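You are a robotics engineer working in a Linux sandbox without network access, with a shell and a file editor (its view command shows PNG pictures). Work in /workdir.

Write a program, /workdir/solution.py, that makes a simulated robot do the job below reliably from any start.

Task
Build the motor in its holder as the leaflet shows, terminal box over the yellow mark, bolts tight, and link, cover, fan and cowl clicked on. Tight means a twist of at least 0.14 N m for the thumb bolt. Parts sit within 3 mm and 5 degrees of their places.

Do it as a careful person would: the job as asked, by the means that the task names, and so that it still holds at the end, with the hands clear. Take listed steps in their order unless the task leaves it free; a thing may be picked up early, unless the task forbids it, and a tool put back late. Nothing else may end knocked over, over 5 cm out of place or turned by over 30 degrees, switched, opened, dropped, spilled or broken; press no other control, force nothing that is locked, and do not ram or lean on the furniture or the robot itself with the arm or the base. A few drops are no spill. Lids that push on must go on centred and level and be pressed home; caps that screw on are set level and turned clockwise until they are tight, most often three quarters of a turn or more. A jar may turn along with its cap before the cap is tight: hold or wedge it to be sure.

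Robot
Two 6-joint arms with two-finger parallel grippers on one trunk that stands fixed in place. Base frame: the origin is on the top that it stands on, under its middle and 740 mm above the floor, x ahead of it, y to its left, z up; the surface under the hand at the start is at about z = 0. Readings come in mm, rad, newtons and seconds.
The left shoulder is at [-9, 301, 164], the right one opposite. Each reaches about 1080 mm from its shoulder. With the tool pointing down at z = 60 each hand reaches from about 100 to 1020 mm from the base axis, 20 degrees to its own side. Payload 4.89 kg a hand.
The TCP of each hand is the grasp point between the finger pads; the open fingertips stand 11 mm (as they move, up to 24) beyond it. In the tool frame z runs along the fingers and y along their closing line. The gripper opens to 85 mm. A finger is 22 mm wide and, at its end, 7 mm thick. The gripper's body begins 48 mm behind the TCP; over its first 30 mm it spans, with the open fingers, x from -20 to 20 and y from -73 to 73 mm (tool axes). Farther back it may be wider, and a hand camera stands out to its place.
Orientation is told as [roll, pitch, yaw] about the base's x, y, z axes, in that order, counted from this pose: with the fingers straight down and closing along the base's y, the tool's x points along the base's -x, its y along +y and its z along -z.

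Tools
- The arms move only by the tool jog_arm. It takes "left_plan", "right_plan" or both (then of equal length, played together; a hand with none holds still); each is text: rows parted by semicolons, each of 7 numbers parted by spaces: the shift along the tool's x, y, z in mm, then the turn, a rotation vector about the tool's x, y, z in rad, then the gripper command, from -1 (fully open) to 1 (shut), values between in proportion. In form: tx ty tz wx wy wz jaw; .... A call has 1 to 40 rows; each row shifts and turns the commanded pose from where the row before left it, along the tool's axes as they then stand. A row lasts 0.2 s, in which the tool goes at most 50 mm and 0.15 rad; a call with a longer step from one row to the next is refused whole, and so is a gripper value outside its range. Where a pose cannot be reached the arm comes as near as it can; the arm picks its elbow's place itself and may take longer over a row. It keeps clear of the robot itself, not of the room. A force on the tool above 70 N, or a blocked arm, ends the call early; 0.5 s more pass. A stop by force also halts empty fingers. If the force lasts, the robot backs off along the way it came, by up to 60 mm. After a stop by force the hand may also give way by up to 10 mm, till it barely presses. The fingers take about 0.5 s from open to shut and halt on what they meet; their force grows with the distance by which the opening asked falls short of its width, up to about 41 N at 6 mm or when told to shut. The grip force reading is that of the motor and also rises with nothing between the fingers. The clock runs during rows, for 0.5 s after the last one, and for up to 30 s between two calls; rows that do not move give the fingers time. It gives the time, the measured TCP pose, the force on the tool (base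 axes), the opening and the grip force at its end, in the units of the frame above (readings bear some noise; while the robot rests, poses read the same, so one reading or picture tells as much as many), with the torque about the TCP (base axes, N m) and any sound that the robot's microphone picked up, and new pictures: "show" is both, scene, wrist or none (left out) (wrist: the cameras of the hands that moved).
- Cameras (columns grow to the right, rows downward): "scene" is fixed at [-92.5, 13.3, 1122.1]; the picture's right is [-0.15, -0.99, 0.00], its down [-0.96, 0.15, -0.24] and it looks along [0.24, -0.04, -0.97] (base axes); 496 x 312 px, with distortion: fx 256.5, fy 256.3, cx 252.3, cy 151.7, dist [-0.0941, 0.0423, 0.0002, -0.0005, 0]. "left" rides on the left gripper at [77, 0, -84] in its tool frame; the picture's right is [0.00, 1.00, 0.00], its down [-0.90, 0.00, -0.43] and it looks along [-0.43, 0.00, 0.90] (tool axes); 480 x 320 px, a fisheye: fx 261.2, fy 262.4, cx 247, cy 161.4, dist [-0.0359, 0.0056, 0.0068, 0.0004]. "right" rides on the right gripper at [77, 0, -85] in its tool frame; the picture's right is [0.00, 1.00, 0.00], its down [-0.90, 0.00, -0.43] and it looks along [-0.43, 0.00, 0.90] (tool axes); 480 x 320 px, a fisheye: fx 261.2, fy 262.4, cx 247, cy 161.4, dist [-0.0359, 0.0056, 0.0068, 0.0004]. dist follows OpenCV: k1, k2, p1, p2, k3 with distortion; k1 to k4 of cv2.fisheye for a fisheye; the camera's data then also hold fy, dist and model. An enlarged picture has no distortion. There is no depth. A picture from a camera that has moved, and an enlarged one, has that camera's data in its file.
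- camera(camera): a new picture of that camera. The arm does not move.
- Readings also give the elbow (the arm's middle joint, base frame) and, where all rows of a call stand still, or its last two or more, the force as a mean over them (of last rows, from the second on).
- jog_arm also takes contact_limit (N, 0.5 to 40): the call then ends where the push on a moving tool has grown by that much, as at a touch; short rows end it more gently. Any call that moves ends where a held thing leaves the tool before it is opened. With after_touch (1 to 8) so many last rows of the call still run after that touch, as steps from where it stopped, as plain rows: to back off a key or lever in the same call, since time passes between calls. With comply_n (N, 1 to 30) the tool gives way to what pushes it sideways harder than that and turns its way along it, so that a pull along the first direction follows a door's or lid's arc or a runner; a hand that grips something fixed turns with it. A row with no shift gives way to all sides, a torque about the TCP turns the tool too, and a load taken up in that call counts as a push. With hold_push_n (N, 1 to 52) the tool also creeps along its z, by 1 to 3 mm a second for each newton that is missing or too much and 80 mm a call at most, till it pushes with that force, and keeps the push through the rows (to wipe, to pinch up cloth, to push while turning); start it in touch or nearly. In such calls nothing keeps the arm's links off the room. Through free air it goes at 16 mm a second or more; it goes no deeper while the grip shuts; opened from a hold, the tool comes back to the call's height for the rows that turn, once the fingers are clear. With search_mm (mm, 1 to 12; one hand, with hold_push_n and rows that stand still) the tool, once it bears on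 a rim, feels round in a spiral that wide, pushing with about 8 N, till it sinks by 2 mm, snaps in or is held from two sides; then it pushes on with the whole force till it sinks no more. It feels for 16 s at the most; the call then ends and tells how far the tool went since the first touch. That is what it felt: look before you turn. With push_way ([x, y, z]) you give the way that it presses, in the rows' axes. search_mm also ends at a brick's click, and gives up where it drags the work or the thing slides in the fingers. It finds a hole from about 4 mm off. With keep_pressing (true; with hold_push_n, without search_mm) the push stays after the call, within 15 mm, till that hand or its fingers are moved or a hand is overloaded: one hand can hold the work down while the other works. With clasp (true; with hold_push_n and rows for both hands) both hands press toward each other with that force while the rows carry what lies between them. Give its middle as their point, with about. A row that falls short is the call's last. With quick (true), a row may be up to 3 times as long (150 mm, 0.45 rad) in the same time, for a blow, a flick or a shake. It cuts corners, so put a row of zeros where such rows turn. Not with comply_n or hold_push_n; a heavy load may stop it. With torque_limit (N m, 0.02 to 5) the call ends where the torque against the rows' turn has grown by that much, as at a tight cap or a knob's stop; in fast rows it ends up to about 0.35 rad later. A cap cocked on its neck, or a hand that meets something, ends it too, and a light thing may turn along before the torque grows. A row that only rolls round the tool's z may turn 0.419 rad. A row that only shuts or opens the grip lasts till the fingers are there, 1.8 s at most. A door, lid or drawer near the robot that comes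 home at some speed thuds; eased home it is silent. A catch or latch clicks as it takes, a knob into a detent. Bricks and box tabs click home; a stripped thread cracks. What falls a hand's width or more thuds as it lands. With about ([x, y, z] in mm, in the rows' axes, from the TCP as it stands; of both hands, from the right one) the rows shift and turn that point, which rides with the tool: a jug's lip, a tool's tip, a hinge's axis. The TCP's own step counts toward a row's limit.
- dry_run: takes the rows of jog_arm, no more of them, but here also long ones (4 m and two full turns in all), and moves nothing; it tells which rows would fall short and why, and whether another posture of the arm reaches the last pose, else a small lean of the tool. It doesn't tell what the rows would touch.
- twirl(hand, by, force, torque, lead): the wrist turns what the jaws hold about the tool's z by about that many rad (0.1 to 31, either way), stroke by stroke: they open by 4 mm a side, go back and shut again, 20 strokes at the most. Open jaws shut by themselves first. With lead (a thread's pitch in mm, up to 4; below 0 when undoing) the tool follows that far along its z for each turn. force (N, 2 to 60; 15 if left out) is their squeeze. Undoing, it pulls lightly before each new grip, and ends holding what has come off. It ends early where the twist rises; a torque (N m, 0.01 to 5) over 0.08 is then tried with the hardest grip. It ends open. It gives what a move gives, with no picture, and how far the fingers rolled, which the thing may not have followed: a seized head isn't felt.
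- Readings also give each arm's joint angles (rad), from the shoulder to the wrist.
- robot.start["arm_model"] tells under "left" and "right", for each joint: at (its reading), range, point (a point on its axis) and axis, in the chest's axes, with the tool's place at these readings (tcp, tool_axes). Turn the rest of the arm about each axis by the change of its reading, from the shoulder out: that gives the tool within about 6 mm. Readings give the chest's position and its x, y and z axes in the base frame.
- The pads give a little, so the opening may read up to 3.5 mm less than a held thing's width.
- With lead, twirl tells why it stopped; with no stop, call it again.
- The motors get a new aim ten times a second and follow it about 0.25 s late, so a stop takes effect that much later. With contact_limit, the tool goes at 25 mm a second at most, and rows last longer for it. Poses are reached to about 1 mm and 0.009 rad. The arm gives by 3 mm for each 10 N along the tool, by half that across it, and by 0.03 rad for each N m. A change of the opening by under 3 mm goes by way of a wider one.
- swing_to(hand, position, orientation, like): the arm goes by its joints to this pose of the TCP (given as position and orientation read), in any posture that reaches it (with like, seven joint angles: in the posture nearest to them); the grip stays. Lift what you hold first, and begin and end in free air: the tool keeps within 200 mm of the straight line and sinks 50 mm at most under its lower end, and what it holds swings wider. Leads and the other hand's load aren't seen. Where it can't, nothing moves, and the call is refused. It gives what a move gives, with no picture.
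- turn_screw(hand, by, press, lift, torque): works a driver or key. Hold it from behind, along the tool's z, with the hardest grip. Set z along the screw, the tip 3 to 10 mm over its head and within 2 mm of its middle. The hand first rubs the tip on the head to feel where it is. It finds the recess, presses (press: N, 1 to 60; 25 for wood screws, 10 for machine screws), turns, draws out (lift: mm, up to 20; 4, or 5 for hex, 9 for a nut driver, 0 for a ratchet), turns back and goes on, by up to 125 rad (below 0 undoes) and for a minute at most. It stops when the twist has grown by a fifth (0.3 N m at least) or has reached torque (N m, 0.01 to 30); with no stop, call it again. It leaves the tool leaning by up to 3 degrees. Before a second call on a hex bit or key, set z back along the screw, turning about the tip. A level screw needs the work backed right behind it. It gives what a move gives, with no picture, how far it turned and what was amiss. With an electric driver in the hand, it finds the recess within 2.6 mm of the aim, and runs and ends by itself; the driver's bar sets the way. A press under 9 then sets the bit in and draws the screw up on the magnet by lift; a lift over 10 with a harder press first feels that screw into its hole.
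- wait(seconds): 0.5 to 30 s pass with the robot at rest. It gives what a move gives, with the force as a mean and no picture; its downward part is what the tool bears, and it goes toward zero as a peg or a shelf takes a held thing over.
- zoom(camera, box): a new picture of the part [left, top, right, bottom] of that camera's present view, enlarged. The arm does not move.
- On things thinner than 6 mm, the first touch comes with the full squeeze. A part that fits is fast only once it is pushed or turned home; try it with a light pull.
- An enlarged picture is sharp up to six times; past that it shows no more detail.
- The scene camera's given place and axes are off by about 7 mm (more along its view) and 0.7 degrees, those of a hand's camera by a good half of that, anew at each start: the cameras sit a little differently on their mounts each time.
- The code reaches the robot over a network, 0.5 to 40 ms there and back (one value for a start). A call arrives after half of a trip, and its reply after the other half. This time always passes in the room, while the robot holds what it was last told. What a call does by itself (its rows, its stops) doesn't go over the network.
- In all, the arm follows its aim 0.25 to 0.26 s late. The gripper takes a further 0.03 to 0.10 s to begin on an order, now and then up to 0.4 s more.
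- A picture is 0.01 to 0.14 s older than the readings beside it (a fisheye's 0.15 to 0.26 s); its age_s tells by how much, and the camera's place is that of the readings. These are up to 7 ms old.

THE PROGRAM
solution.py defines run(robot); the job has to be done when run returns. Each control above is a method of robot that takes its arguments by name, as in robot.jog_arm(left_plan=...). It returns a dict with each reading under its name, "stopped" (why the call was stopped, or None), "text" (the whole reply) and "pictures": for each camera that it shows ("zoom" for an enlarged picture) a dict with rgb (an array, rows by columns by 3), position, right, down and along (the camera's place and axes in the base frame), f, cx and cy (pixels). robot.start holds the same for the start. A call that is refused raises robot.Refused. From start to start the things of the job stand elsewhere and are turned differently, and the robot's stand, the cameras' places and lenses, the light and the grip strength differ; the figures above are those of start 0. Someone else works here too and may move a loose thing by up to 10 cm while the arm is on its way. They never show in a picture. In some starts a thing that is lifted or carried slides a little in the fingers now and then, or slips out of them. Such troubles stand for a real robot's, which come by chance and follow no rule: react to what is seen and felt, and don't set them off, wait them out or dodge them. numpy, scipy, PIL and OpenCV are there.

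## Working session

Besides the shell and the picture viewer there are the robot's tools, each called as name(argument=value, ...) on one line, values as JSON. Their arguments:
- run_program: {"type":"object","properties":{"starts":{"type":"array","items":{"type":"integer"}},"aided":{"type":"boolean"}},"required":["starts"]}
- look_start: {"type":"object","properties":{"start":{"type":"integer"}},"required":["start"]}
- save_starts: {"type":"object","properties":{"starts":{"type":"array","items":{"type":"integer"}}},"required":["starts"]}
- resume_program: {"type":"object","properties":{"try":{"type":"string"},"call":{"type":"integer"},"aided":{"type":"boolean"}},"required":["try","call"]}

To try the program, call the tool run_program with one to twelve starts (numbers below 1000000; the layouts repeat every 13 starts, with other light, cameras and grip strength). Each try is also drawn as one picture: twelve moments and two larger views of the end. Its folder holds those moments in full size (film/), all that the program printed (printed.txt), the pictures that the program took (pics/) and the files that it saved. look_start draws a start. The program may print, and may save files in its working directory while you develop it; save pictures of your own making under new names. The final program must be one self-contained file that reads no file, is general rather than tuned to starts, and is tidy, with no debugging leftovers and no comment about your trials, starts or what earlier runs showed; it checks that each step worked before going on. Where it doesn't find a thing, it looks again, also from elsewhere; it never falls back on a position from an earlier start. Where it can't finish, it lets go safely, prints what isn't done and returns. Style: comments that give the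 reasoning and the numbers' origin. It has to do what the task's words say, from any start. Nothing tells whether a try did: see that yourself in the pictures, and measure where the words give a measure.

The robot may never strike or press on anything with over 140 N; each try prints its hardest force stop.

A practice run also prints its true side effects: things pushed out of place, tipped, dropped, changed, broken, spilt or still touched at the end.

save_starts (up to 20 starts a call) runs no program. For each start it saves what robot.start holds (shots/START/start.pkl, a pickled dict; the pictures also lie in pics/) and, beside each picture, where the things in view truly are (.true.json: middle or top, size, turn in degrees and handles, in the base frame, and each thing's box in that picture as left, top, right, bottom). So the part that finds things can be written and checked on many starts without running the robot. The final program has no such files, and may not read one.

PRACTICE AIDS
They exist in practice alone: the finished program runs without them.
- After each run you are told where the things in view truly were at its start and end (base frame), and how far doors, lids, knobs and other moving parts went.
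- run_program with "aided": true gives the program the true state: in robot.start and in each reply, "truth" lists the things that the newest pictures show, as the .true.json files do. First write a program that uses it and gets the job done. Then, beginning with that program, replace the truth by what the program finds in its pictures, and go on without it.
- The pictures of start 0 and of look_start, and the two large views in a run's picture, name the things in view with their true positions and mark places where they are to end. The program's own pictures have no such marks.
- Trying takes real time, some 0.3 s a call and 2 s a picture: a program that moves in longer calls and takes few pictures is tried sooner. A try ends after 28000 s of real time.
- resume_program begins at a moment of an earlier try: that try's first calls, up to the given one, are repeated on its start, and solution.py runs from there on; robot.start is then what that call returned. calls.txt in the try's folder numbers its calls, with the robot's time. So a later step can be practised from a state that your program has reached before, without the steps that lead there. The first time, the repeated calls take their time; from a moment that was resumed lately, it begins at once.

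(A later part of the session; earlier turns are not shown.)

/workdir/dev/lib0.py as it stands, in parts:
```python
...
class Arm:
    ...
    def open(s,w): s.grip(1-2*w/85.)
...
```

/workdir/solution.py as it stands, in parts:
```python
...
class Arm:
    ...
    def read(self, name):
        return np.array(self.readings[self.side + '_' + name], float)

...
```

```bash
cd /workdir; export OMP_NUM_THREADS=1 OPENBLAS_NUM_THREADS=1; cat tmp/m1.txt; (REST=1 timeout 500 python tools/mock.py 0 7 > tmp/m1.txt 2>&1 &) ; REST=-1 timeout 500 python tools/mock.py 3 11 > tmp/m2.txt 2>&1; sleep 20; cat tmp/m1.txt tmp/m2.txt
```

```text
0 rows 1805 leaf 78@39 cpu 12 4/10 4/10 shiL:0/14 beaR:23/15 staR:0/0 linR*:55/0 linR:0/29 covR:0/21 rotR:0/37 sleR:20/56 beaR:33/37 shiR:0/24 bolR:0/9 bolR:0/9 fanL:0/21 cowL:0/7 []
1 rows 1722 leaf 85@47 cpu 10 4/10 4/10 shiL:0/14 beaR:23/15 staR:0/0 linR:0/29 covR:0/21 rotR:0/37 sleR:20/56 beaR:33/37 shiR:6/24 bolR:0/9 bolR:0/9 fanL:0/21 cowL:2/7 []
2 rows 1796 leaf 87@39 cpu 11 4/10 4/10 shiL:0/14 beaL:47/15 staL:0/0 linR*:86/0 linR:0/29 covR:0/21 rotR:0/37 sleR:20/56 beaR:33/37 shiR^12:3/12 bolR:0/9 bolR:0/9 fanL:0/21 cowL:0/7 []
3 rows 1708 leaf 73@92 cpu 10 4/10 4/10 shiL:9/14 beaR:23/15 staR:0/0 linR:20/29 covR:0/21 rotR:0/37 sleR:20/56 beaR:33/37 shiL:0/24 bolL:0/9 bolL:0/9 fanL:0/21 cowL:0/7 []
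4 rows 1695 leaf 71@92 cpu 11 4/10 4/10 shiL:13/14 beaR:23/15 staR:0/0 linR^12:0/32 covR:23/21 rotR:0/37 sleR:20/56 beaR:33/37 shiR^12:0/12 bolR:0/9 bolR:0/9 fanR:0/21 cowL:19/7 []
5 rows 1800 leaf 47@47 cpu 11 4/10 4/10 shiL:0/14 beaR:23/15 staR:0/0 linL:5/29 covR:30/21 rotR:0/37 sleR:20/56 beaR:33/37 shiL:0/24 bolL:0/9 bolL:0/9 fanL:0/21 cowL^12:13/2 []
6 rows 1795 leaf 68@92 cpu 12 4/10 4/10 shiL^12:0/11 beaR:28/15 staR:0/0 linR:0/29 covR*:101/0 covR:0/21 rotR:0/37 sleR:20/56 beaR:33/37 shiR^12:0/12 bolR:0/9 bolR:0/9 fanL:0/21 cowL:0/7 []
0 rows 3200 leaf 75@28 cpu 14 4/10 4/10 shiL*^180:2/0 shiR:0/14 beaR:0/15 staR*^180:0/0 staL:0/0 linR*^90:129/0 linL*^45:0/0 linL:0/29 covR*^90:0/0 covL*^45:0/0 covL:0/21 rotL^45:0/30 sleL:0/56 beaL:0/31 shiR*^180:0/0 shiL:0/24 bolL^45:11/0 bolL^45:0/0 fanL*^180:0/0 fanR:0/21 cowR^45:0/4 []
7 rows 3289 leaf 83@28 cpu 13 4/10 4/10 shiL*^168:0/0 shiR:0/14 beaR:0/15 staR*^180:0/0 staL:0/0 linR*^45:0/0 linR:0/29 covR*^45:171/0 covR:0/21 rotR*^90:0/0 rotR^45:0/30 sleR:0/56 beaR:0/31 shiR*^180:0/0 shiL:0/24 bolL*^90:44/0 bolL^45:2/0 bolL*^90:51/0 bolL^45:0/0 fanL*^180:0/0 fanR:0/21 cowL*^90:0/0 cowL^45:0/1 ['first bolt: neither hand can get at it', 'first bolt: neither hand can get at it']
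3 rows 3848 leaf 76@356 cpu 14 4/10 4/10 shiL*^180:8/3 shiR:0/14 beaR:0/15 staR*^180:0/0 staL:0/0 linR*^180:0/0 linL:0/29 covR*^180:0/0 covL:0/21 rotL*^90:30/0 rotR^45:0/30 sleR*^90:0/0 sleR^45:0/49 beaR:0/31 shiL*^180:0/0 shiR:0/24 bolL^45:0/0 bolL*^90:0/0 bolL^45:0/0 fanR*^180:1/0 fanL:0/21 cowL*^180:0/0 cowR:0/7 ['first bolt: neither hand can get at it']
11 rows 3961 leaf 4@27 cpu 15 4/10 4/10 shiL*^180:0/0 shiR:0/14 beaR:0/15 staR*^180:0/0 staL:0/0 linL*^180:0/0 linR:0/29 covR*^180:0/0 covL:0/21 rotR*^90:30/0 rotL^45:0/30 sleL^45:0/49 beaL:0/31 shiR*^180:0/0 shiL:0/24 bolR*^90:50/0 bolL^45:0/0 bolR*^90:53/0 bolL^45:0/7 fanR*^156:1/0 fanL:0/21 cowR*^180:0/0 cowL:0/7 ['rotor: neither hand can get at it']
```

```bash
cd /workdir; cp -r src old/src_v6; cat src/*.py dev/hooks.py dev/dbg.py > solution.py; python -c "import ast;ast.parse(open('solution.py').read())"
```

```text
(no output)
```

run_program(starts=[46,47,48,49,50,51,52,53,54,55,56,57], aided=true)

```text
start 46: the program ran to its end; ended at 672 s after 423 calls; force stops 0; side effects: none; picture: runs/032_start46/film.png
truly, at the start (base frame, mm): drive shield middle [66.0, 153.0, 9.0], turned -70.0 degrees; ball bearing middle [201.0, 392.0, 17.0], turned -89.0 degrees; small stator middle [218.0, 221.0, 20.0], turned -72.0 degrees; rotor middle [279.0, -54.0, 58.0], turned -127.0 degrees; spacer sleeve middle [305.0, 395.0, 18.0], turned -89.0 degrees; ball bearing middle [253.0, 393.0, 17.0], turned -89.0 degrees; rear shield middle [59.0, -111.0, 13.0], turned -109.0 degrees; thumb bolt middle [313.0, -9.0, 42.0], turned -127.0 degrees; thumb bolt middle [246.0, -99.0, 42.0], turned -127.0 degrees; delta link middle [137.0, 254.0, 10.0], turned -60.0 degrees; fan middle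 [155.0, -147.0, 9.0], turned -65.0 degrees; fan cowl middle [183.0, -267.0, 13.0], turned -121.0 degrees; leaflet middle [478.0, 138.0, 133.0], turned -94.0 degrees; safety goggles middle [528.0, -390.0, 37.0], turned -105.0 degrees
truly, at the end (base frame, mm): drive shield middle [198.0, 70.0, 43.0], turned -90.0 degrees; ball bearing middle [198.0, 69.0, 52.0], turned -88.0 degrees; small stator middle [185.0, 69.0, 68.0], turned -89.0 degrees; rotor middle [198.0, 69.0, 68.0], turned -125.0 degrees; spacer sleeve middle [198.0, 69.0, 83.0], turned -86.0 degrees; ball bearing middle [198.0, 69.0, 92.0], turned -87.0 degrees; rear shield middle [198.0, 69.0, 97.0], turned -90.0 degrees; thumb bolt middle [198.0, 30.0, 82.0], turned -148.0 degrees; thumb bolt middle [198.0, 110.0, 82.0], turned 167.0 degrees; terminal cover middle [157.0, 69.0, 79.0], turned -89.0 degrees; fan middle [198.0, 69.0, 115.0], turned -33.0 degrees; fan cowl middle [198.0, 70.0, 117.0], turned -122.0 degrees; drilled block middle [279.0, -54.0, 17.0], turned -127.0 degrees; leaflet middle [478.0, 138.0, 133.0], turned -94.0 degrees; bearing plate middle [253.0, 393.0, 9.0], turned -89.0 degrees
second bolt: fitted
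bolts: tight
fan: fitted
cowl: fitted
The motor is built.
real time 1529 cpu 51

start 47: the program ran to its end; ended at 917 s after 542 calls; force stops 0; side effects: none; picture: runs/032_start47/film.png
truly, at the start (base frame, mm): drive shield middle [174.0, 227.0, 9.0], turned -109.0 degrees; ball bearing middle [249.0, 363.0, 17.0], turned -91.0 degrees; small stator middle [290.0, 256.0, 20.0], turned -92.0 degrees; rotor middle [284.0, -159.0, 58.0], turned -117.0 degrees; spacer sleeve middle [353.0, 361.0, 18.0], turned -91.0 degrees; ball bearing middle [301.0, 362.0, 17.0], turned -91.0 degrees; rear shield middle [77.0, -121.0, 13.0], turned -99.0 degrees; thumb bolt middle [309.0, -109.0, 42.0], turned -117.0 degrees; thumb bolt middle [259.0, -209.0, 42.0], turned -117.0 degrees; terminal cover middle [18.0, 219.0, 13.0], turned -85.0 degrees; fan middle [174.0, -66.0, 9.0], turned -84.0 degrees; fan cowl middle [33.0, -235.0, 13.0], turned -78.0 degrees; leaflet middle [497.0, 1.0, 133.0], turned -86.0 degrees; safety goggles middle [528.0, -390.0, 37.0], turned -105.0 degrees; bearing plate middle [301.0, 362.0, 9.0], turned -91.0 degrees; drilled block middle [284.0, -159.0, 17.0], turned -117.0 degrees
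truly, at the end (base frame, mm): drive shield middle [198.0, 70.0, 43.0], turned -90.0 degrees; ball bearing middle [199.0, 70.0, 52.0], turned -89.0 degrees; small stator middle [186.0, 70.0, 68.0], turned -90.0 degrees; rotor middle [199.0, 70.0, 68.0], turned 109.0 degrees; spacer sleeve middle [199.0, 71.0, 83.0], turned -112.0 degrees; ball bearing middle [199.0, 70.0, 92.0], turned -90.0 degrees; rear shield middle [199.0, 70.0, 97.0], turned -90.0 degrees; thumb bolt middle [199.0, 30.0, 82.0], turned -144.0 degrees; thumb bolt middle [198.0, 110.0, 82.0], turned -141.0 degrees; terminal cover middle [157.0, 70.0, 79.0], turned -90.0 degrees; fan middle [199.0, 70.0, 115.0], turned -112.0 degrees; fan cowl middle [199.0, 70.0, 117.0], turned -79.0 degrees; leaflet middle [497.0, 1.0, 133.0], turned -86.0 degrees; drilled block middle [284.0, -159.0, 17.0], turned -117.0 degrees; bearing plate middle [301.0, 362.0, 9.0], turned -91.0 degrees
second bolt: fitted
bolts: tight
fan: fitted
cowl: fitted
The motor is built.
real time 2225 cpu 95

start 48: the program ran to its end; ended at 849 s after 504 calls; force stops 0; side effects: none; picture: runs/032_start48/film.png
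truly, at the start (base frame, mm): drive shield middle [7.0, 135.0, 9.0], turned -43.0 degrees; ball bearing middle [139.0, 275.0, 17.0], turned -77.0 degrees; small stator middle [231.0, 137.0, 20.0], turned -104.0 degrees; rotor middle [332.0, -167.0, 58.0], turned -83.0 degrees; spacer sleeve middle [240.0, 298.0, 18.0], turned -77.0 degrees; ball bearing middle [189.0, 287.0, 17.0], turned -77.0 degrees; rear shield middle [2.0, -144.0, 13.0], turned -119.0 degrees; thumb bolt middle [325.0, -112.0, 42.0], turned -83.0 degrees; thumb bolt middle [338.0, -223.0, 42.0], turned -83.0 degrees; delta link middle [9.0, 221.0, 10.0], turned -59.0 degrees; terminal cover middle [148.0, 124.0, 13.0], turned -66.0 degrees; fan middle [230.0, -125.0, 9.0], turned -121.0 degrees; fan cowl middle [185.0, -346.0, 13.0], turned -84.0 degrees; leaflet middle [481.0, -10.0, 133.0], turned -91.0 degrees; safety goggles middle [478.0, -490.0, 37.0], turned -105.0 degrees; drilled block middle [332.0, -167.0, 17.0], turned -83.0 degrees
truly, at the end (base frame, mm): drive shield middle [148.0, -30.0, 43.0], turned -90.0 degrees; ball bearing middle [149.0, -30.0, 52.0], turned -72.0 degrees; small stator middle [136.0, -30.0, 68.0], turned -90.0 degrees; rotor middle [148.0, -29.0, 68.0], turned -84.0 degrees; spacer sleeve middle [149.0, -29.0, 83.0], turned -67.0 degrees; ball bearing middle [148.0, -30.0, 92.0], turned -76.0 degrees; rear shield middle [148.0, -30.0, 97.0], turned -90.0 degrees; thumb bolt middle [148.0, 10.0, 82.0], turned -169.0 degrees; thumb bolt middle [149.0, -70.0, 82.0], turned -108.0 degrees; delta link middle [107.0, -30.0, 77.0], turned -89.0 degrees; terminal cover middle [107.0, -30.0, 79.0], turned -90.0 degrees; fan middle [148.0, -29.0, 115.0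], turned -119.0 degrees; fan cowl middle [148.0, -30.0, 117.0], turned -54.0 degrees; drilled block middle [331.0, -167.0, 17.0], turned -83.0 degrees; leaflet middle [481.0, -10.0, 133.0], turned -91.0 degrees; bearing plate middle [189.0, 287.0, 9.0], turned -77.0 degrees
second bolt: fitted
bolts: tight
fan: fitted
cowl: fitted
The motor is built.
real time 1947 cpu 123

start 49: the program ran to its end; ended at 640 s after 412 calls; force stops 0; side effects: none; picture: runs/032_start49/film.png
truly, at the start (base frame, mm): drive shield middle [150.0, 128.0, 9.0], turned -66.0 degrees; ball bearing middle [223.0, 299.0, 17.0], turned -81.0 degrees; small stator middle [265.0, 162.0, 20.0], turned -82.0 degrees; rotor middle [281.0, -251.0, 58.0], turned -115.0 degrees; spacer sleeve middle [325.0, 315.0, 18.0], turned -81.0 degrees; ball bearing middle [274.0, 307.0, 17.0], turned -81.0 degrees; rear shield middle [25.0, -142.0, 13.0], turned -122.0 degrees; thumb bolt middle [305.0, -200.0, 42.0], turned -115.0 degrees; thumb bolt middle [257.0, -301.0, 42.0], turned -115.0 degrees; delta link middle [17.0, 166.0, 10.0], turned -84.0 degrees; terminal cover middle [148.0, 220.0, 13.0], turned -105.0 degrees; fan middle [135.0, -173.0, 9.0], turned -67.0 degrees; fan cowl middle [91.0, -287.0, 13.0], turned -88.0 degrees; leaflet middle [508.0, -43.0, 133.0], turned -88.0 degrees; safety goggles middle [528.0, -490.0, 37.0], turned -105.0 degrees; drilled block middle [281.0, -251.0, 17.0], turned -115.0 degrees
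truly, at the end (base frame, mm): drive shield middle [198.0, -30.0, 43.0], turned -89.0 degrees; ball bearing middle [198.0, -30.0, 52.0], turned -81.0 degrees; small stator middle [186.0, -30.0, 68.0], turned -89.0 degrees; rotor middle [198.0, -30.0, 68.0], turned -115.0 degrees; spacer sleeve middle [199.0, -30.0, 83.0], turned -77.0 degrees; ball bearing middle [198.0, -31.0, 92.0], turned -81.0 degrees; rear shield middle [198.0, -30.0, 97.0], turned -90.0 degrees; thumb bolt middle [199.0, -70.0, 82.0], turned -141.0 degrees; thumb bolt middle [198.0, 10.0, 82.0], turned -141.0 degrees; delta link middle [157.0, -30.0, 77.0], turned -89.0 degrees; terminal cover middle [157.0, -30.0, 79.0], turned -89.0 degrees; fan middle [198.0, -30.0, 115.0], turned -97.0 degrees; fan cowl middle [198.0, -30.0, 117.0], turned -88.0 degrees; drilled block middle [281.0, -251.0, 17.0], turned -115.0 degrees; leaflet middle [508.0, -43.0, 133.0], turned -88.0 degrees
second bolt: fitted
bolts: tight
fan: fitted
cowl: fitted
The motor is built.
real time 1537 cpu 52

start 50: the program ran to its end; ended at 695 s after 437 calls; force stops 0; side effects: none; picture: runs/032_start50/film.png
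truly, at the start (base frame, mm): drive shield middle [258.0, -54.0, 9.0], turned 126.0 degrees; ball bearing middle [87.0, -173.0, 17.0], turned 95.0 degrees; small stator middle [114.0, -50.0, 20.0], turned 99.0 degrees; rotor middle [4.0, 207.0, 58.0], turned 83.0 degrees; spacer sleeve middle [-17.0, -183.0, 18.0], turned 95.0 degrees; ball bearing middle [35.0, -178.0, 17.0], turned 95.0 degrees; rear shield middle [286.0, 276.0, 13.0], turned 73.0 degrees; thumb bolt middle [-3.0, 151.0, 42.0], turned 83.0 degrees; thumb bolt middle [11.0, 262.0, 42.0], turned 83.0 degrees; delta link middle [216.0, -212.0, 10.0], turned 104.0 degrees; terminal cover middle [209.0, -164.0, 13.0], turned 93.0 degrees; fan middle [160.0, 277.0, 9.0], turned 120.0 degrees; fan cowl middle [228.0, 441.0, 13.0], turned 111.0 degrees
truly, at the end (base frame, mm): drive shield middle [102.0, 130.0, 43.0], turned 90.0 degrees; small stator middle [114.0, 129.0, 68.0], turned 91.0 degrees; rear shield middle [102.0, 130.0, 97.0], turned 90.0 degrees; thumb bolt middle [102.0, 90.0, 82.0], turned 17.0 degrees; thumb bolt middle [101.0, 170.0, 82.0], turned 56.0 degrees; terminal cover middle [143.0, 130.0, 79.0], turned 91.0 degrees; fan middle [102.0, 129.0, 115.0], turned 117.0 degrees; fan cowl middle [102.0, 129.0, 117.0], turned 50.0 degrees; drilled block middle [4.0, 207.0, 17.0], turned 83.0 degrees; leaflet middle [-166.0, 25.0, 133.0], turned 90.0 degrees; bearing plate middle [35.0, -178.0, 9.0], turned 95.0 degrees
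second bolt: fitted
bolts: tight
fan: fitted
cowl: fitted
The motor is built.
real time 1692 cpu 51

start 51: the program ran to its end; ended at 678 s after 432 calls; force stops 0; side effects: none; picture: runs/032_start51/film.png
truly, at the start (base frame, mm): drive shield middle [35.0, 127.0, 9.0], turned -66.0 degrees; ball bearing middle [270.0, 216.0, 17.0], turned -72.0 degrees; small stator middle [172.0, 156.0, 20.0], turned -95.0 degrees; rotor middle [268.0, -234.0, 58.0], turned -83.0 degrees; spacer sleeve middle [369.0, 248.0, 18.0], turned -72.0 degrees; ball bearing middle [319.0, 232.0, 17.0], turned -72.0 degrees; rear shield middle [14.0, -116.0, 13.0], turned -106.0 degrees; thumb bolt middle [261.0, -179.0, 42.0], turned -83.0 degrees; thumb bolt middle [275.0, -290.0, 42.0], turned -83.0 degrees; delta link middle [64.0, 267.0, 10.0], turned -50.0 degrees; terminal cover middle [162.0, 267.0, 13.0], turned -123.0 degrees; fan middle [166.0, -213.0, 9.0], turned -103.0 degrees; fan cowl middle [66.0, -247.0, 13.0], turned -66.0 degrees; leaflet middle [459.0, -98.0, 133.0], turned -96.0 degrees; safety goggles middle [528.0, -490.0, 37.0], turned -105.0 degrees; bearing plate middle [319.0, 232.0, 9.0], turned -72.0 degrees
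truly, at the end (base frame, mm): drive shield middle [198.0, -30.0, 43.0], turned -90.0 degrees; ball bearing middle [198.0, -30.0, 92.0], turned -73.0 degrees; small stator middle [186.0, -30.0, 68.0], turned -89.0 degrees; rotor middle [199.0, -30.0, 68.0], turned -81.0 degrees; spacer sleeve middle [199.0, -30.0, 83.0], turned -70.0 degrees; ball bearing middle [198.0, -30.0, 52.0], turned -72.0 degrees; rear shield middle [198.0, -30.0, 97.0], turned -90.0 degrees; thumb bolt middle [198.0, 10.0, 82.0], turned -166.0 degrees; thumb bolt middle [199.0, -70.0, 82.0], turned -106.0 degrees; terminal cover middle [157.0, -30.0, 79.0], turned -89.0 degrees; fan middle [199.0, -30.0, 115.0], turned -101.0 degrees; fan cowl middle [198.0, -30.0, 117.0], turned -65.0 degrees; leaflet middle [459.0, -98.0, 133.0], turned -96.0 degrees; drilled block middle [268.0, -234.0, 17.0], turned -83.0 degrees; bearing plate middle [320.0, 231.0, 9.0], turned -72.0 degrees
second bolt: fitted
bolts: tight
fan: fitted
cowl: fitted
The motor is built.
real time 1625 cpu 51

start 52: the program ran to its end; ended at 746 s after 478 calls; force stops 0; side effects: none; picture: runs/032_start52/film.png
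truly, at the start (base frame, mm): drive shield middle [78.0, 100.0, 9.0], turned -81.0 degrees; ball bearing middle [273.0, 279.0, 17.0], turned -101.0 degrees; small stator middle [214.0, 134.0, 20.0], turned -71.0 degrees; rotor middle [343.0, -231.0, 58.0], turned -91.0 degrees; spacer sleeve middle [375.0, 260.0, 18.0], turned -101.0 degrees; ball bearing middle [324.0, 270.0, 17.0], turned -101.0 degrees; rear shield middle [74.0, -129.0, 13.0], turned -110.0 degrees; thumb bolt middle [344.0, -175.0, 42.0], turned -91.0 degrees; thumb bolt middle [342.0, -287.0, 42.0], turned -91.0 degrees; terminal cover middle [123.0, 265.0, 13.0], turned -126.0 degrees; fan middle [186.0, -231.0, 9.0], turned -96.0 degrees; fan cowl middle [232.0, -339.0, 13.0], turned -60.0 degrees; leaflet middle [515.0, -84.0, 133.0], turned -87.0 degrees; safety goggles middle [528.0, -490.0, 37.0], turned -105.0 degrees; bearing plate middle [324.0, 270.0, 9.0], turned -101.0 degrees; drilled block middle [343.0, -231.0, 17.0], turned -91.0 degrees
truly, at the end (base frame, mm): drive shield middle [198.0, -30.0, 43.0], turned -90.0 degrees; ball bearing middle [198.0, -30.0, 52.0], turned -103.0 degrees; small stator middle [185.0, -30.0, 68.0], turned -90.0 degrees; rotor middle [198.0, -30.0, 68.0], turned -98.0 degrees; spacer sleeve middle [198.0, -30.0, 83.0], turned -105.0 degrees; ball bearing middle [198.0, -30.0, 92.0], turned -105.0 degrees; rear shield middle [198.0, -30.0, 97.0], turned -90.0 degrees; thumb bolt middle [198.0, -70.0, 82.0], turned -121.0 degrees; thumb bolt middle [198.0, 10.0, 82.0], turned -153.0 degrees; terminal cover middle [157.0, -31.0, 79.0], turned -90.0 degrees; fan middle [198.0, -30.0, 115.0], turned -125.0 degrees; fan cowl middle [198.0,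 -30.0, 117.0], turned -60.0 degrees; drilled block middle [343.0, -231.0, 17.0], turned -91.0 degrees; leaflet middle [515.0, -84.0, 133.0], turned -87.0 degrees; bearing plate middle [324.0, 270.0, 9.0], turned -101.0 degrees
second bolt: fitted
bolts: tight
fan: fitted
cowl: fitted
The motor is built.
real time 1813 cpu 74

start 53: the program ran to its end; ended at 929 s after 557 calls; force stops 0; side effects: none; picture: runs/032_start53/film.png
truly, at the start (base frame, mm): drive shield middle [9.0, 135.0, 9.0], turned -91.0 degrees; ball bearing middle [221.0, 331.0, 17.0], turned -79.0 degrees; small stator middle [291.0, 198.0, 20.0], turned -80.0 degrees; rotor middle [288.0, -152.0, 58.0], turned -108.0 degrees; spacer sleeve middle [323.0, 350.0, 18.0], turned -79.0 degrees; ball bearing middle [272.0, 340.0, 17.0], turned -79.0 degrees; rear shield middle [29.0, -140.0, 13.0], turned -86.0 degrees; thumb bolt middle [305.0, -99.0, 42.0], turned -108.0 degrees; thumb bolt middle [271.0, -206.0, 42.0], turned -108.0 degrees; delta link middle [159.0, 206.0, 10.0], turned -79.0 degrees; terminal cover middle [74.0, 211.0, 13.0], turned -99.0 degrees; fan middle [99.0, -171.0, 9.0], turned -93.0 degrees; fan cowl middle [183.0, -325.0, 13.0], turned -63.0 degrees; leaflet middle [508.0, 61.0, 133.0], turned -96.0 degrees; safety goggles middle [528.0, -440.0, 37.0], turned -105.0 degrees; drilled block middle [288.0, -152.0, 17.0], turned -108.0 degrees
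truly, at the end (base frame, mm): drive shield middle [198.0, 20.0, 43.0], turned -90.0 degrees; ball bearing middle [198.0, 19.0, 52.0], turned -67.0 degrees; small stator middle [186.0, 20.0, 68.0], turned -90.0 degrees; rotor middle [198.0, 19.0, 68.0], turned -97.0 degrees; spacer sleeve middle [198.0, 19.0, 83.0], turned -74.0 degrees; ball bearing middle [198.0, 20.0, 92.0], turned -71.0 degrees; rear shield middle [198.0, 20.0, 97.0], turned -90.0 degrees; thumb bolt middle [199.0, -20.0, 82.0], turned -127.0 degrees; thumb bolt middle [198.0, 60.0, 82.0], turned -171.0 degrees; terminal cover middle [157.0, 19.0, 79.0], turned -89.0 degrees; fan middle [198.0, 19.0, 115.0], turned -92.0 degrees; fan cowl middle [198.0, 20.0, 117.0], turned -32.0 degrees; drilled block middle [288.0, -153.0, 17.0], turned -108.0 degrees; leaflet middle [508.0, 61.0, 133.0], turned -96.0 degrees; bearing plate middle [272.0, 339.0, 9.0], turned -78.0 degrees
second bolt: fitted
bolts: tight
fan: fitted
cowl: fitted
The motor is built.
real time 2192 cpu 97

start 54: the program ran to its end; ended at 686 s after 443 calls; force stops 0; side effects: none; picture: runs/032_start54/film.png
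truly, at the start (base frame, mm): drive shield middle [5.0, 111.0, 9.0], turned -87.0 degrees; ball bearing middle [280.0, 269.0, 17.0], turned -75.0 degrees; small stator middle [187.0, 140.0, 20.0], turned -55.0 degrees; rotor middle [306.0, -216.0, 58.0], turned -106.0 degrees; spacer sleeve middle [381.0, 295.0, 18.0], turned -75.0 degrees; ball bearing middle [330.0, 282.0, 17.0], turned -75.0 degrees; rear shield middle [28.0, -182.0, 13.0], turned -113.0 degrees; thumb bolt middle [322.0, -162.0, 42.0], turned -106.0 degrees; thumb bolt middle [290.0, -270.0, 42.0], turned -106.0 degrees; delta link middle [123.0, 303.0, 10.0], turned -51.0 degrees; terminal cover middle [144.0, 248.0, 13.0], turned -73.0 degrees; fan middle [131.0, -174.0, 9.0], turned -76.0 degrees; fan cowl middle [239.0, -375.0, 13.0], turned -94.0 degrees; safety goggles middle [528.0, -490.0, 37.0], turned -105.0 degrees; leaflet middle [514.0, -26.0, 133.0], turned -92.0 degrees; drilled block middle [306.0, -216.0, 17.0], turned -106.0 degrees
truly, at the end (base frame, mm): drive shield middle [198.0, -30.0, 43.0], turned -90.0 degrees; ball bearing middle [198.0, -30.0, 52.0], turned -75.0 degrees; small stator middle [186.0, -31.0, 68.0], turned -90.0 degrees; rotor middle [198.0, -31.0, 68.0], turned -105.0 degrees; spacer sleeve middle [199.0, -30.0, 83.0], turned -64.0 degrees; ball bearing middle [198.0, -30.0, 92.0], turned -74.0 degrees; rear shield middle [198.0, -31.0, 97.0], turned -90.0 degrees; thumb bolt middle [198.0, -70.0, 82.0], turned -122.0 degrees; thumb bolt middle [198.0, 10.0, 82.0], turned -169.0 degrees; delta link middle [157.0, -31.0, 77.0], turned -90.0 degrees; terminal cover middle [157.0, -31.0, 79.0], turned -90.0 degrees; fan middle [198.0, -31.0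, 115.0], turned -110.0 degrees; fan cowl middle [198.0, -31.0, 117.0], turned -63.0 degrees; drilled block middle [306.0, -216.0, 17.0], turned -106.0 degrees; leaflet middle [514.0, -26.0, 133.0], turned -92.0 degrees; bearing plate middle [330.0, 282.0, 9.0], turned -75.0 degrees
second bolt: fitted
bolts: tight
fan: fitted
cowl: fitted
The motor is built.
real time 1692 cpu 54

start 55: the program ran to its end; ended at 656 s after 421 calls; force stops 0; side effects: none; picture: runs/032_start55/film.png
truly, at the start (base frame, mm): drive shield middle [33.0, 140.0, 9.0], turned -96.0 degrees; ball bearing middle [228.0, 260.0, 17.0], turned -95.0 degrees; small stator middle [214.0, 134.0, 20.0], turned -64.0 degrees; rotor middle [324.0, -218.0, 58.0], turned -99.0 degrees; spacer sleeve middle [331.0, 251.0, 18.0], turned -95.0 degrees; ball bearing middle [279.0, 255.0, 17.0], turned -95.0 degrees; rear shield middle [43.0, -215.0, 13.0], turned -70.0 degrees; thumb bolt middle [333.0, -163.0, 42.0], turned -99.0 degrees; thumb bolt middle [315.0, -273.0, 42.0], turned -99.0 degrees; delta link middle [63.0, 248.0, 10.0], turned -93.0 degrees; terminal cover middle [124.0, 221.0, 13.0], turned -78.0 degrees; fan middle [168.0, -205.0, 9.0], turned -108.0 degrees; fan cowl middle [214.0, -317.0, 13.0], turned -56.0 degrees; safety goggles middle [528.0, -490.0, 37.0], turned -105.0 degrees; leaflet middle [512.0, 2.0, 133.0], turned -96.0 degrees; drilled block middle [324.0, -218.0, 17.0], turned -99.0 degrees
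truly, at the end (base frame, mm): drive shield middle [198.0, -30.0, 43.0], turned -90.0 degrees; ball bearing middle [198.0, -30.0, 52.0], turned -90.0 degrees; small stator middle [186.0, -30.0, 68.0], turned -90.0 degrees; rotor middle [198.0, -31.0, 68.0], turned -99.0 degrees; spacer sleeve middle [198.0, -31.0, 83.0], turned -95.0 degrees; ball bearing middle [198.0, -31.0, 92.0], turned -92.0 degrees; rear shield middle [198.0, -30.0, 97.0], turned -90.0 degrees; thumb bolt middle [198.0, 10.0, 82.0], turned -160.0 degrees; thumb bolt middle [199.0, -70.0, 82.0], turned -128.0 degrees; delta link middle [157.0, -31.0, 77.0], turned -89.0 degrees; terminal cover middle [157.0, -31.0, 79.0], turned -89.0 degrees; fan middle [198.0, -31.0, 115.0], turned -168.0 degrees; fan cowl middle [198.0, -30.0, 117.0], turned -54.0 degrees; drilled block middle [323.0, -218.0, 17.0], turned -100.0 degrees; leaflet middle [512.0, 2.0, 133.0], turned -96.0 degrees; bearing plate middle [279.0, 255.0, 9.0], turned -95.0 degrees
second bolt: fitted
bolts: tight
fan: fitted
cowl: fitted
The motor is built.
real time 1625 cpu 50

start 56: the program ran to its end; ended at 723 s after 461 calls; force stops 0; side effects: none; picture: runs/032_start56/film.png
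truly, at the start (base frame, mm): drive shield middle [99.0, 143.0, 9.0], turned -77.0 degrees; ball bearing middle [223.0, 240.0, 17.0], turned -85.0 degrees; small stator middle [280.0, 119.0, 20.0], turned -76.0 degrees; rotor middle [351.0, -135.0, 58.0], turned -64.0 degrees; spacer sleeve middle [326.0, 249.0, 18.0], turned -85.0 degrees; ball bearing middle [274.0, 244.0, 17.0], turned -85.0 degrees; rear shield middle [20.0, -174.0, 13.0], turned -86.0 degrees; thumb bolt middle [327.0, -85.0, 42.0], turned -64.0 degrees; thumb bolt middle [376.0, -186.0, 42.0], turned -64.0 degrees; delta link middle [11.0, 184.0, 10.0], turned -48.0 degrees; terminal cover middle [39.0, 249.0, 13.0], turned -82.0 degrees; fan middle [205.0, -178.0, 9.0], turned -74.0 degrees; fan cowl middle [133.0, -292.0, 13.0], turned -92.0 degrees; leaflet middle [531.0, -22.0, 133.0], turned -89.0 degrees; safety goggles middle [528.0, -490.0, 37.0], turned -105.0 degrees; drilled block middle [351.0, -135.0, 17.0], turned -64.0 degrees
truly, at the end (base frame, mm): drive shield middle [198.0, -30.0, 43.0], turned -89.0 degrees; ball bearing middle [198.0, -29.0, 52.0], turned -88.0 degrees; small stator middle [186.0, -30.0, 68.0], turned -89.0 degrees; rotor middle [198.0, -29.0, 68.0], turned -65.0 degrees; spacer sleeve middle [197.0, -29.0, 83.0], turned -83.0 degrees; ball bearing middle [197.0, -29.0, 92.0], turned -87.0 degrees; rear shield middle [197.0, -30.0, 97.0], turned 91.0 degrees; thumb bolt middle [198.0, 10.0, 82.0], turned -170.0 degrees; thumb bolt middle [199.0, -70.0, 82.0], turned -82.0 degrees; terminal cover middle [157.0, -30.0, 79.0], turned -90.0 degrees; fan middle [198.0, -29.0, 115.0], turned -14.0 degrees; fan cowl middle [197.0, -30.0, 117.0], turned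 -92.0 degrees; drilled block middle [351.0, -135.0, 17.0], turned -64.0 degrees; leaflet middle [531.0, -22.0, 133.0], turned -89.0 degrees; bearing plate middle [274.0, 244.0, 9.0], turned -85.0 degrees
second bolt: fitted
bolts: tight
fan: fitted
cowl: fitted
The motor is built.
real time 1658 cpu 77

start 57: the program ran to its end; ended at 923 s after 580 calls; force stops 0; side effects: none; picture: runs/032_start57/film.png
truly, at the start (base frame, mm): drive shield middle [115.0, 101.0, 9.0], turned -64.0 degrees; ball bearing middle [249.0, 248.0, 17.0], turned -66.0 degrees; small stator middle [247.0, 118.0, 20.0], turned -85.0 degrees; rotor middle [253.0, -204.0, 58.0], turned -76.0 degrees; spacer sleeve middle [344.0, 290.0, 18.0], turned -66.0 degrees; ball bearing middle [297.0, 269.0, 17.0], turned -66.0 degrees; thumb bolt middle [239.0, -150.0, 42.0], turned -76.0 degrees; thumb bolt middle [267.0, -258.0, 42.0], turned -76.0 degrees; terminal cover middle [115.0, 259.0, 13.0], turned -86.0 degrees; fan middle [156.0, -214.0, 9.0], turned -54.0 degrees; fan cowl middle [175.0, -349.0, 13.0], turned -61.0 degrees; leaflet middle [478.0, -57.0, 133.0], turned -77.0 degrees; safety goggles middle [528.0, -490.0, 37.0], turned -105.0 degrees; drilled block middle [253.0, -204.0, 17.0], turned -76.0 degrees; bearing plate middle [297.0, 269.0, 9.0], turned -66.0 degrees
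truly, at the end (base frame, mm): drive shield middle [198.0, -30.0, 43.0], turned 91.0 degrees; ball bearing middle [198.0, -31.0, 52.0], turned -64.0 degrees; small stator middle [186.0, -31.0, 68.0], turned -89.0 degrees; rotor middle [198.0, -31.0, 68.0], turned -76.0 degrees; spacer sleeve middle [198.0, -31.0, 83.0], turned -68.0 degrees; ball bearing middle [198.0, -31.0, 92.0], turned -62.0 degrees; rear shield middle [198.0, -31.0, 97.0], turned -90.0 degrees; thumb bolt middle [198.0, 10.0, 82.0], turned -135.0 degrees; thumb bolt middle [199.0, -70.0, 82.0], turned -69.0 degrees; terminal cover middle [157.0, -32.0, 79.0], turned 91.0 degrees; fan middle [198.0, -31.0, 115.0], turned -89.0 degrees; fan cowl middle [198.0, -31.0, 117.0], turned -30.0 degrees; drilled block middle [252.0, -204.0, 17.0], turned -76.0 degrees; leaflet middle [478.0, -57.0, 133.0], turned -77.0 degrees; bearing plate middle [296.0, 269.0, 9.0], turned -66.0 degrees
second bolt: fitted
bolts: tight
fan: fitted
cowl: fitted
The motor is built.
real time 2036 cpu 111
```

```bash
cd /workdir; for s in 46 47 48 49 50 51 52 53 54 55 56 57; do echo "== $s"; grep -v -E '^   #|FIT|CAL|ASSIGN|: fitted|bolts: tight|is built|real time' runs/032_start$s/out.txt | grep -v -E 'CHOOSE [a-z ]+ (left|right) [0-9]+  lean (0|12) ' | cut -c1-220; done
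```

```text
== 46
  CHOOSE cover right 180 RELOCATE lean 12 drop 0.0 cost 58 0 cpu 0.4
== 47
  CHOOSE link right 180 RELOCATE lean 0 drop 0.0 cost 3 0 cpu 0.7
rotor: it would not go in
  IDENT 0 #245 rotor share 0.57 (array([204.9, -97.7,  15.9]), 90, array([-1. , -0.2])) cpu 18
  IDENT 1 #257 rotor share 0.44 (array([204.7, -98. ,  15.9]), 90, array([-1. , -0.2])) cpu 21
  INSPECT rotor lead [ 284. -159.   58.] -> ([204.7, -98.0, 15.9], 90) true [([205.0, -98.0, 16.0], 90)]
  CHOOSE rotor right 180  lean 45 drop 7.8 cost 88 30 cpu 0.5
== 48
link: it is not in the fingers (0.2 mm)
  IDENT 0 #133 link share 0.00 False cpu 3
  INSPECT link lead [  9. 220.  10.] -> False true [([-50.0, 163.0, 10.0], 0)]
link: it was not found
  IDENT 1 #161 link share 0.82 (array([-49.6, 162.6,   9.6]), 2, array([-0.,  0.])) cpu 41
  INSPECT link lead [-50. 161.  10.] -> ([-49.6, 162.6, 9.6], 2) true [([-50.0, 163.0, 10.0], 0)]
== 49
== 50
== 51
== 52
  CHOOSE link right 180 RELOCATE lean 0 drop 0.0 cost 52 0 cpu 0.6
  CHOOSE link right 90  lean 24 drop 0.0 cost 111 37 cpu 0.8
rear shield: it does not sit right
  IDENT 0 #266 rear shield share 0.85 (array([198.7, -29.4,  96. ]), 0, array([-0.,  0.])) cpu 17
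  INSPECT rear shield lead [198. -30.  98.] -> ([198.7, -29.4, 96.0], 0) true [([199.0, -29.0, 98.0], 0)]
== 53
first bearing: it would not go in
  IDENT 0 #130 drive shield share 0.89 (array([198. ,  19.8,  42.2]), 0, array([-0.,  0.])) cpu 16
  INSPECT drive shield lead [198.  20.  43.] -> ([198.0, 19.8, 42.2], 0) true [([198.0, 20.0, 43.0], 0)]
  IDENT 1 #142 first bearing share 0.92 (array([220.9, 331.3,  15.8]), 0, array([-0.,  0.])) cpu 8
  INSPECT first bearing lead [220. 331.  17.] -> ([220.9, 331.3, 15.8], 0) true [([221.0, 331.0, 17.0], 0), ([272.0, 340.0, 17.0], 0)]
rear shield: it does not sit right
  IDENT 2 #346 rear shield share 0.83 (array([197.3,  20. ,  95.8]), 0, array([0., 0.])) cpu 16
  INSPECT rear shield lead [199.  19.  98.] -> ([197.3, 20.0, 95.8], 0) true [([197.0, 20.0, 98.0], 0)]
== 54
  CHOOSE link right 180 RELOCATE lean 12 drop 0.0 cost 48 0 cpu 0.6
== 55
== 56
rear shield: it is not in the fingers (0.0 mm)
  IDENT 0 #252 rear shield share 0.80 (array([  19.3, -177.5,   13.2]), 0, array([0., 0.])) cpu 23
  INSPECT rear shield lead [  20. -174.   13.] -> ([19.3, -177.5, 13.2], 0) true [([19.0, -177.0, 13.0], 0)]
== 57
drive shield: stopped in row 9 (left hand): the held thing left the tool; the commanded pose is now the measured one
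  IDENT 0 #62 drive shield share 0.00 False cpu 2
  INSPECT drive shield lead [192. -19.   9.] -> False true [([173.0, 125.0, 9.0], 180)]
  IDENT 1 #74 drive shield share 0.83 (array([172.7, 125.2,   9.2]), 179, array([0., 0.])) cpu 17
  IDENT 2 #86 drive shield share 0.84 (array([172.8, 125. ,   9.1]), 180, array([0., 0.])) cpu 17
  INSPECT drive shield lead [115. 101.   9.] -> ([172.8, 125.0, 9.1], 180) true [([173.0, 125.0, 9.0], 180)]
  CHOOSE drive shield left 315 RELOCATE lean 180 drop 0.0 cost 0 0 cpu 0.1
  CHOOSE cover right 90  lean 24 drop 0.0 cost 2 24 cpu 0.4
rear shield: it does not sit right
  IDENT 3 #372 rear shield share 0.88 (array([197.9, -31.5,  95.4]), 0, array([-0.,  0.])) cpu 19
  INSPECT rear shield lead [199. -31.  98.] -> ([197.9, -31.5, 95.4], 0) true [([198.0, -31.0, 98.0], 0)]
```

```bash
cd /workdir; grep -h 'sight_fitted REAR' runs/032_start*/out.txt; grep -n -B28 'rotor: it would not go in' runs/032_start47/out.txt | cut -c1-230 | head -70
```

```text
  FIT #255 sight_fitted REAR_SHIELD share 0.76 mid [197.8  68.8  97.9] tilt 0.1 yaw 89 d [-0.2 -0.6 -0. ] cpu 0.6
  FIT #361 sight_fitted REAR_SHIELD share 0.76 mid [198.6  70.1  97.9] tilt 0.1 yaw 90 d [0.2 1.8 0. ] cpu 0.7
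  FIT #325 sight_fitted REAR_SHIELD share 0.71 mid [148.8 -29.7  97.9] tilt 0.1 yaw 90 d [ 1.  -0.4 -0. ] cpu 0.5
  FIT #241 sight_fitted REAR_SHIELD share 0.79 mid [198.2 -29.6  97.9] tilt 0.1 yaw 90 d [-0.2 -0.5 -0. ] cpu 0.7
  FIT #252 sight_fitted REAR_SHIELD share 0.77 mid [102.3 128.9  97.9] tilt 0.2 yaw 90 d [-0.3 -0.5 -0. ] cpu 0.7
  FIT #262 sight_fitted REAR_SHIELD share 0.82 mid [198.8 -29.9  97.9] tilt 0.1 yaw 91 d [-0.  -0.8 -0. ] cpu 0.7
  FIT #263 sight_fitted REAR_SHIELD share 0.71 mid [198.9 -30.1  97.9] tilt 0.1 yaw 88 d [ 0.6 -0.5 -0. ] cpu 0.7
  FIT #296 sight_fitted REAR_SHIELD share 0.65 mid [198.2 -30.4  97.9] tilt 0.2 yaw 90 d [-0.2 -0.8 -0. ] cpu 0.7
  FIT #343 sight_fitted REAR_SHIELD share 0.74 mid [197.6  19.3  97.9] tilt 0.0 yaw -92 d [-1.  -0.2  0. ] cpu 0.7
  FIT #376 sight_fitted REAR_SHIELD share 0.74 mid [197.2  18.7  97.9] tilt 0.1 yaw -89 d [-1.3 -0.8 -0. ] cpu 0.7
  FIT #270 sight_fitted REAR_SHIELD share 0.73 mid [197.6 -31.1  97.9] tilt 0.1 yaw 91 d [-0.8 -0.  -0. ] cpu 0.7
  FIT #251 sight_fitted REAR_SHIELD share 0.73 mid [197.6 -30.5  97.9] tilt 0.1 yaw -89 d [-0.2  0.4 -0. ] cpu 0.7
  FIT #284 sight_fitted REAR_SHIELD share 0.73 mid [197.1 -29.5  97.9] tilt 0.0 yaw 90 d [-1.2  0.7 -0. ] cpu 0.7
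  FIT #369 sight_fitted REAR_SHIELD share 0.66 mid [198.2 -30.8  97.9] tilt 0.0 yaw -87 d [-0.3  0.4 -0. ] cpu 0.7
  FIT #403 sight_fitted REAR_SHIELD share 0.74 mid [196.8 -31.5  97.9] tilt 0.1 yaw -90 d [-1.7 -0.3 -0. ] cpu 0.7
267-  FIT #217 sight_slid ROTOR share 0.57 mid [197.5  67.6 130.7] tilt 0.1 yaw -1 d [ 0.  -0.3 10.9] cpu 0.2
268-   #218 319s jog_a r [198.0, 67.8, 160.1] [0.0, -0.002, -0.011] F [0.0, 0.1, -2.0] T [0.01, 0.0, 0.0] w 9.6 24.4  head pan, tilt: [0.243, 1.183]
269-   #219 320s jog_a r [197.3, 69.1, 162.5] [0.0, -0.002, -0.002] F [0.2, 0.6, -1.9] T [-0.02, -0.06, 0.01] w 9.6 24.9  head pan, tilt: [0.243, 1.183]
270-   #220 321s jog_a r [198.1, 68.5, 163.8] [0.0, -0.002, -0.01] F [-0.4, 0.0, -1.8] T [-0.02, 0.01, 0.0] w 9.6 25.1  head pan, tilt: [0.243, 1.183]
271-   #221 323s jog_a r [198.0, 68.4, 152.5] [0.0, -0.002, -0.01] F [-0.7, -0.9, 0.2] T [-0.04, 0.03, 0.0] w 9.6 25.1 {'contact_limit': 6} head pan, tilt: [0.243, 1.183] | stopped in row 9 (right hand): the force on the tool chan
272-   #222 324s jog_a r [197.5, 68.5, 152.4] [0.0, -0.005, -0.01] F [-0.5, -0.5, 4.5] T [-0.04, -0.01, -0.01] w 9.6 24.7  head pan, tilt: [0.243, 1.183]
273-   #223 325s jog_a r [197.4, 68.4, 152.7] [0.0, -0.002, -0.01] F [-0.6, 0.3, -2.3] T [0.02, 0.02, 0.01] w 9.6 24.8  head pan, tilt: [0.243, 1.183]
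274-   #224 342s jog_a r [197.5, 68.1, 151.3] [0.007, 0.0, -0.023] F [-0.49, -0.03, 6.03] T [0.11, 0.0, 0.03] w 9.6 24.8 {'hold_push_n': 10, 'search_mm': 4, 'push_way': [-4.5878589816084064e-10, 1.1420869822781343e-09, 1.0]} the r
275-   #225 344s jog_a r [196.7, 66.5, 175.5] [0.004, 0.0, -0.009] F [0.2, -0.6, -1.9] T [0.01, 0.01, 0.01] w 9.6 25.2  head pan, tilt: [0.243, 1.183]
276-   #226 346s jog_a r [198.8, 66.8, 174.0] [-0.005, 0.005, 0.009] F [-1.0, 0.0, -3.0] T [0.0, 0.01, 0.02] w 9.6 24.7  head pan, tilt: [0.243, 1.183]
277-   #227 zoom {'camera': 'right', 'box': [131, 91, 353, 312]}
278-  FIT #205 sight_slid ROTOR share 0.56 mid [ 284.  -158.2   57.2] tilt 0.2 yaw -0 d [-0.   0.2 -0.8] cpu 0.1
279-  FIT #227 sight_slid ROTOR share 0.38 mid [199.   66.5 132.5] tilt 0.4 yaw 1 d [ 0.  -0.3 13.9] cpu 0.2
280-   #228 347s jog_a r [198.9, 67.0, 157.7] [-0.005, 0.005, 0.009] F [-0.4, 0.5, -3.3] T [0.02, 0.01, 0.02] w 9.6 24.9  head pan, tilt: [0.243, 1.183]
281-   #229 348s jog_a r [198.3, 68.4, 159.0] [-0.001, -0.004, 0.0] F [0.5, 0.3, -2.2] T [0.02, 0.0, 0.02] w 9.6 24.8  head pan, tilt: [0.243, 1.183]
282-   #230 349s jog_a r [198.2, 68.7, 160.3] [-0.002, -0.004, -0.009] F [-0.8, -0.6, -2.0] T [0.0, 0.02, 0.0] w 9.6 24.5  head pan, tilt: [0.243, 1.183]
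283-   #231 352s jog_a r [196.5, 69.8, 151.1] [-0.002, -0.004, -0.009] F [0.1, 0.0, -2.5] T [0.01, -0.01, -0.03] w 9.6 24.4 {'contact_limit': 6} head pan, tilt: [0.243, 1.183] | stopped in row 9 (right hand): the force on the tool
284-   #232 353s jog_a r [196.7, 69.6, 150.9] [0.0, -0.002, -0.009] F [-1.2, -0.4, 8.6] T [0.0, 0.05, 0.01] w 9.6 25.0  head pan, tilt: [0.243, 1.183]
285-   #233 354s jog_a r [196.7, 69.9, 151.0] [-0.002, -0.004, -0.009] F [0.0, 0.5, 3.0] T [0.02, 0.02, -0.01] w 9.6 24.8  head pan, tilt: [0.243, 1.183]
286-   #234 370s jog_a r [195.5, 73.2, 149.6] [-0.007, 0.006, -0.025] F [-0.62, -0.2, 6.05] T [-0.18, 0.15, -0.03] w 9.6 25.0 {'hold_push_n': 10, 'search_mm': 4, 'push_way': [-1.3040812874010046e-10, 8.615359129229839e-10, 1.0]} t
287-   #235 372s jog_a r [195.8, 73.7, 172.1] [-0.005, -0.002, -0.023] F [0.0, -0.7, -3.1] T [0.0, 0.01, -0.02] w 9.6 24.7  head pan, tilt: [0.243, 1.183]
288-   #236 376s jog_a r [285.7, -157.1, 145.2] [0.003, -0.007, 0.003] F [0.4, 0.6, -1.5] T [-0.04, 0.02, -0.03] w 9.6 25.2  head pan, tilt: [0.243, 1.183]
289-   #237 376s jog_a r [283.6, -157.6, 131.5] [0.003, -0.007, 0.003] F [-0.1, 0.5, 0.1] T [-0.03, 0.03, 0.04] w 9.6 24.9  head pan, tilt: [0.243, 1.183]
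290-   #238 378s jog_a r [283.8, -158.7, 133.7] [0.003, -0.007, 0.003] F [0.1, -0.8, -1.5] T [-0.03, -0.02, 0.0] w 9.6 24.8  head pan, tilt: [0.243, 1.183]
291-   #239 379s jog_a r [284.9, -159.5, 131.4] [0.004, -0.006, 0.004] F [0.8, 0.3, -1.3] T [0.0, 0.01, -0.01] w 9.6 24.8 {'contact_limit': 6} head pan, tilt: [0.243, 1.183] | stopped in row 3 (right hand): the force on the tool c
292-   #240 380s jog_a r [284.9, -159.4, 131.4] [0.002, 0.0, 0.003] F [0.09, -0.2, -0.36] T [0.05, 0.02, 0.02] w 20.1 0.1  head pan, tilt: [0.243, 1.183]
293-   #241 381s jog_a r [285.2, -160.2, 162.4] [0.003, -0.001, 0.003] F [1.0, -0.9, 0.3] T [-0.01, -0.04, 0.03] w 20.1 0.0  head pan, tilt: [0.243, 1.183]
294-   #242 382s jog_a r [285.2, -160.2, 162.3] [0.002, -0.001, 0.003] F [0.13, 0.13, -0.3] T [0.0, -0.01, 0.0] w 85.1 0.1  head pan, tilt: [0.243, 1.183]
295:rotor: it would not go in
```

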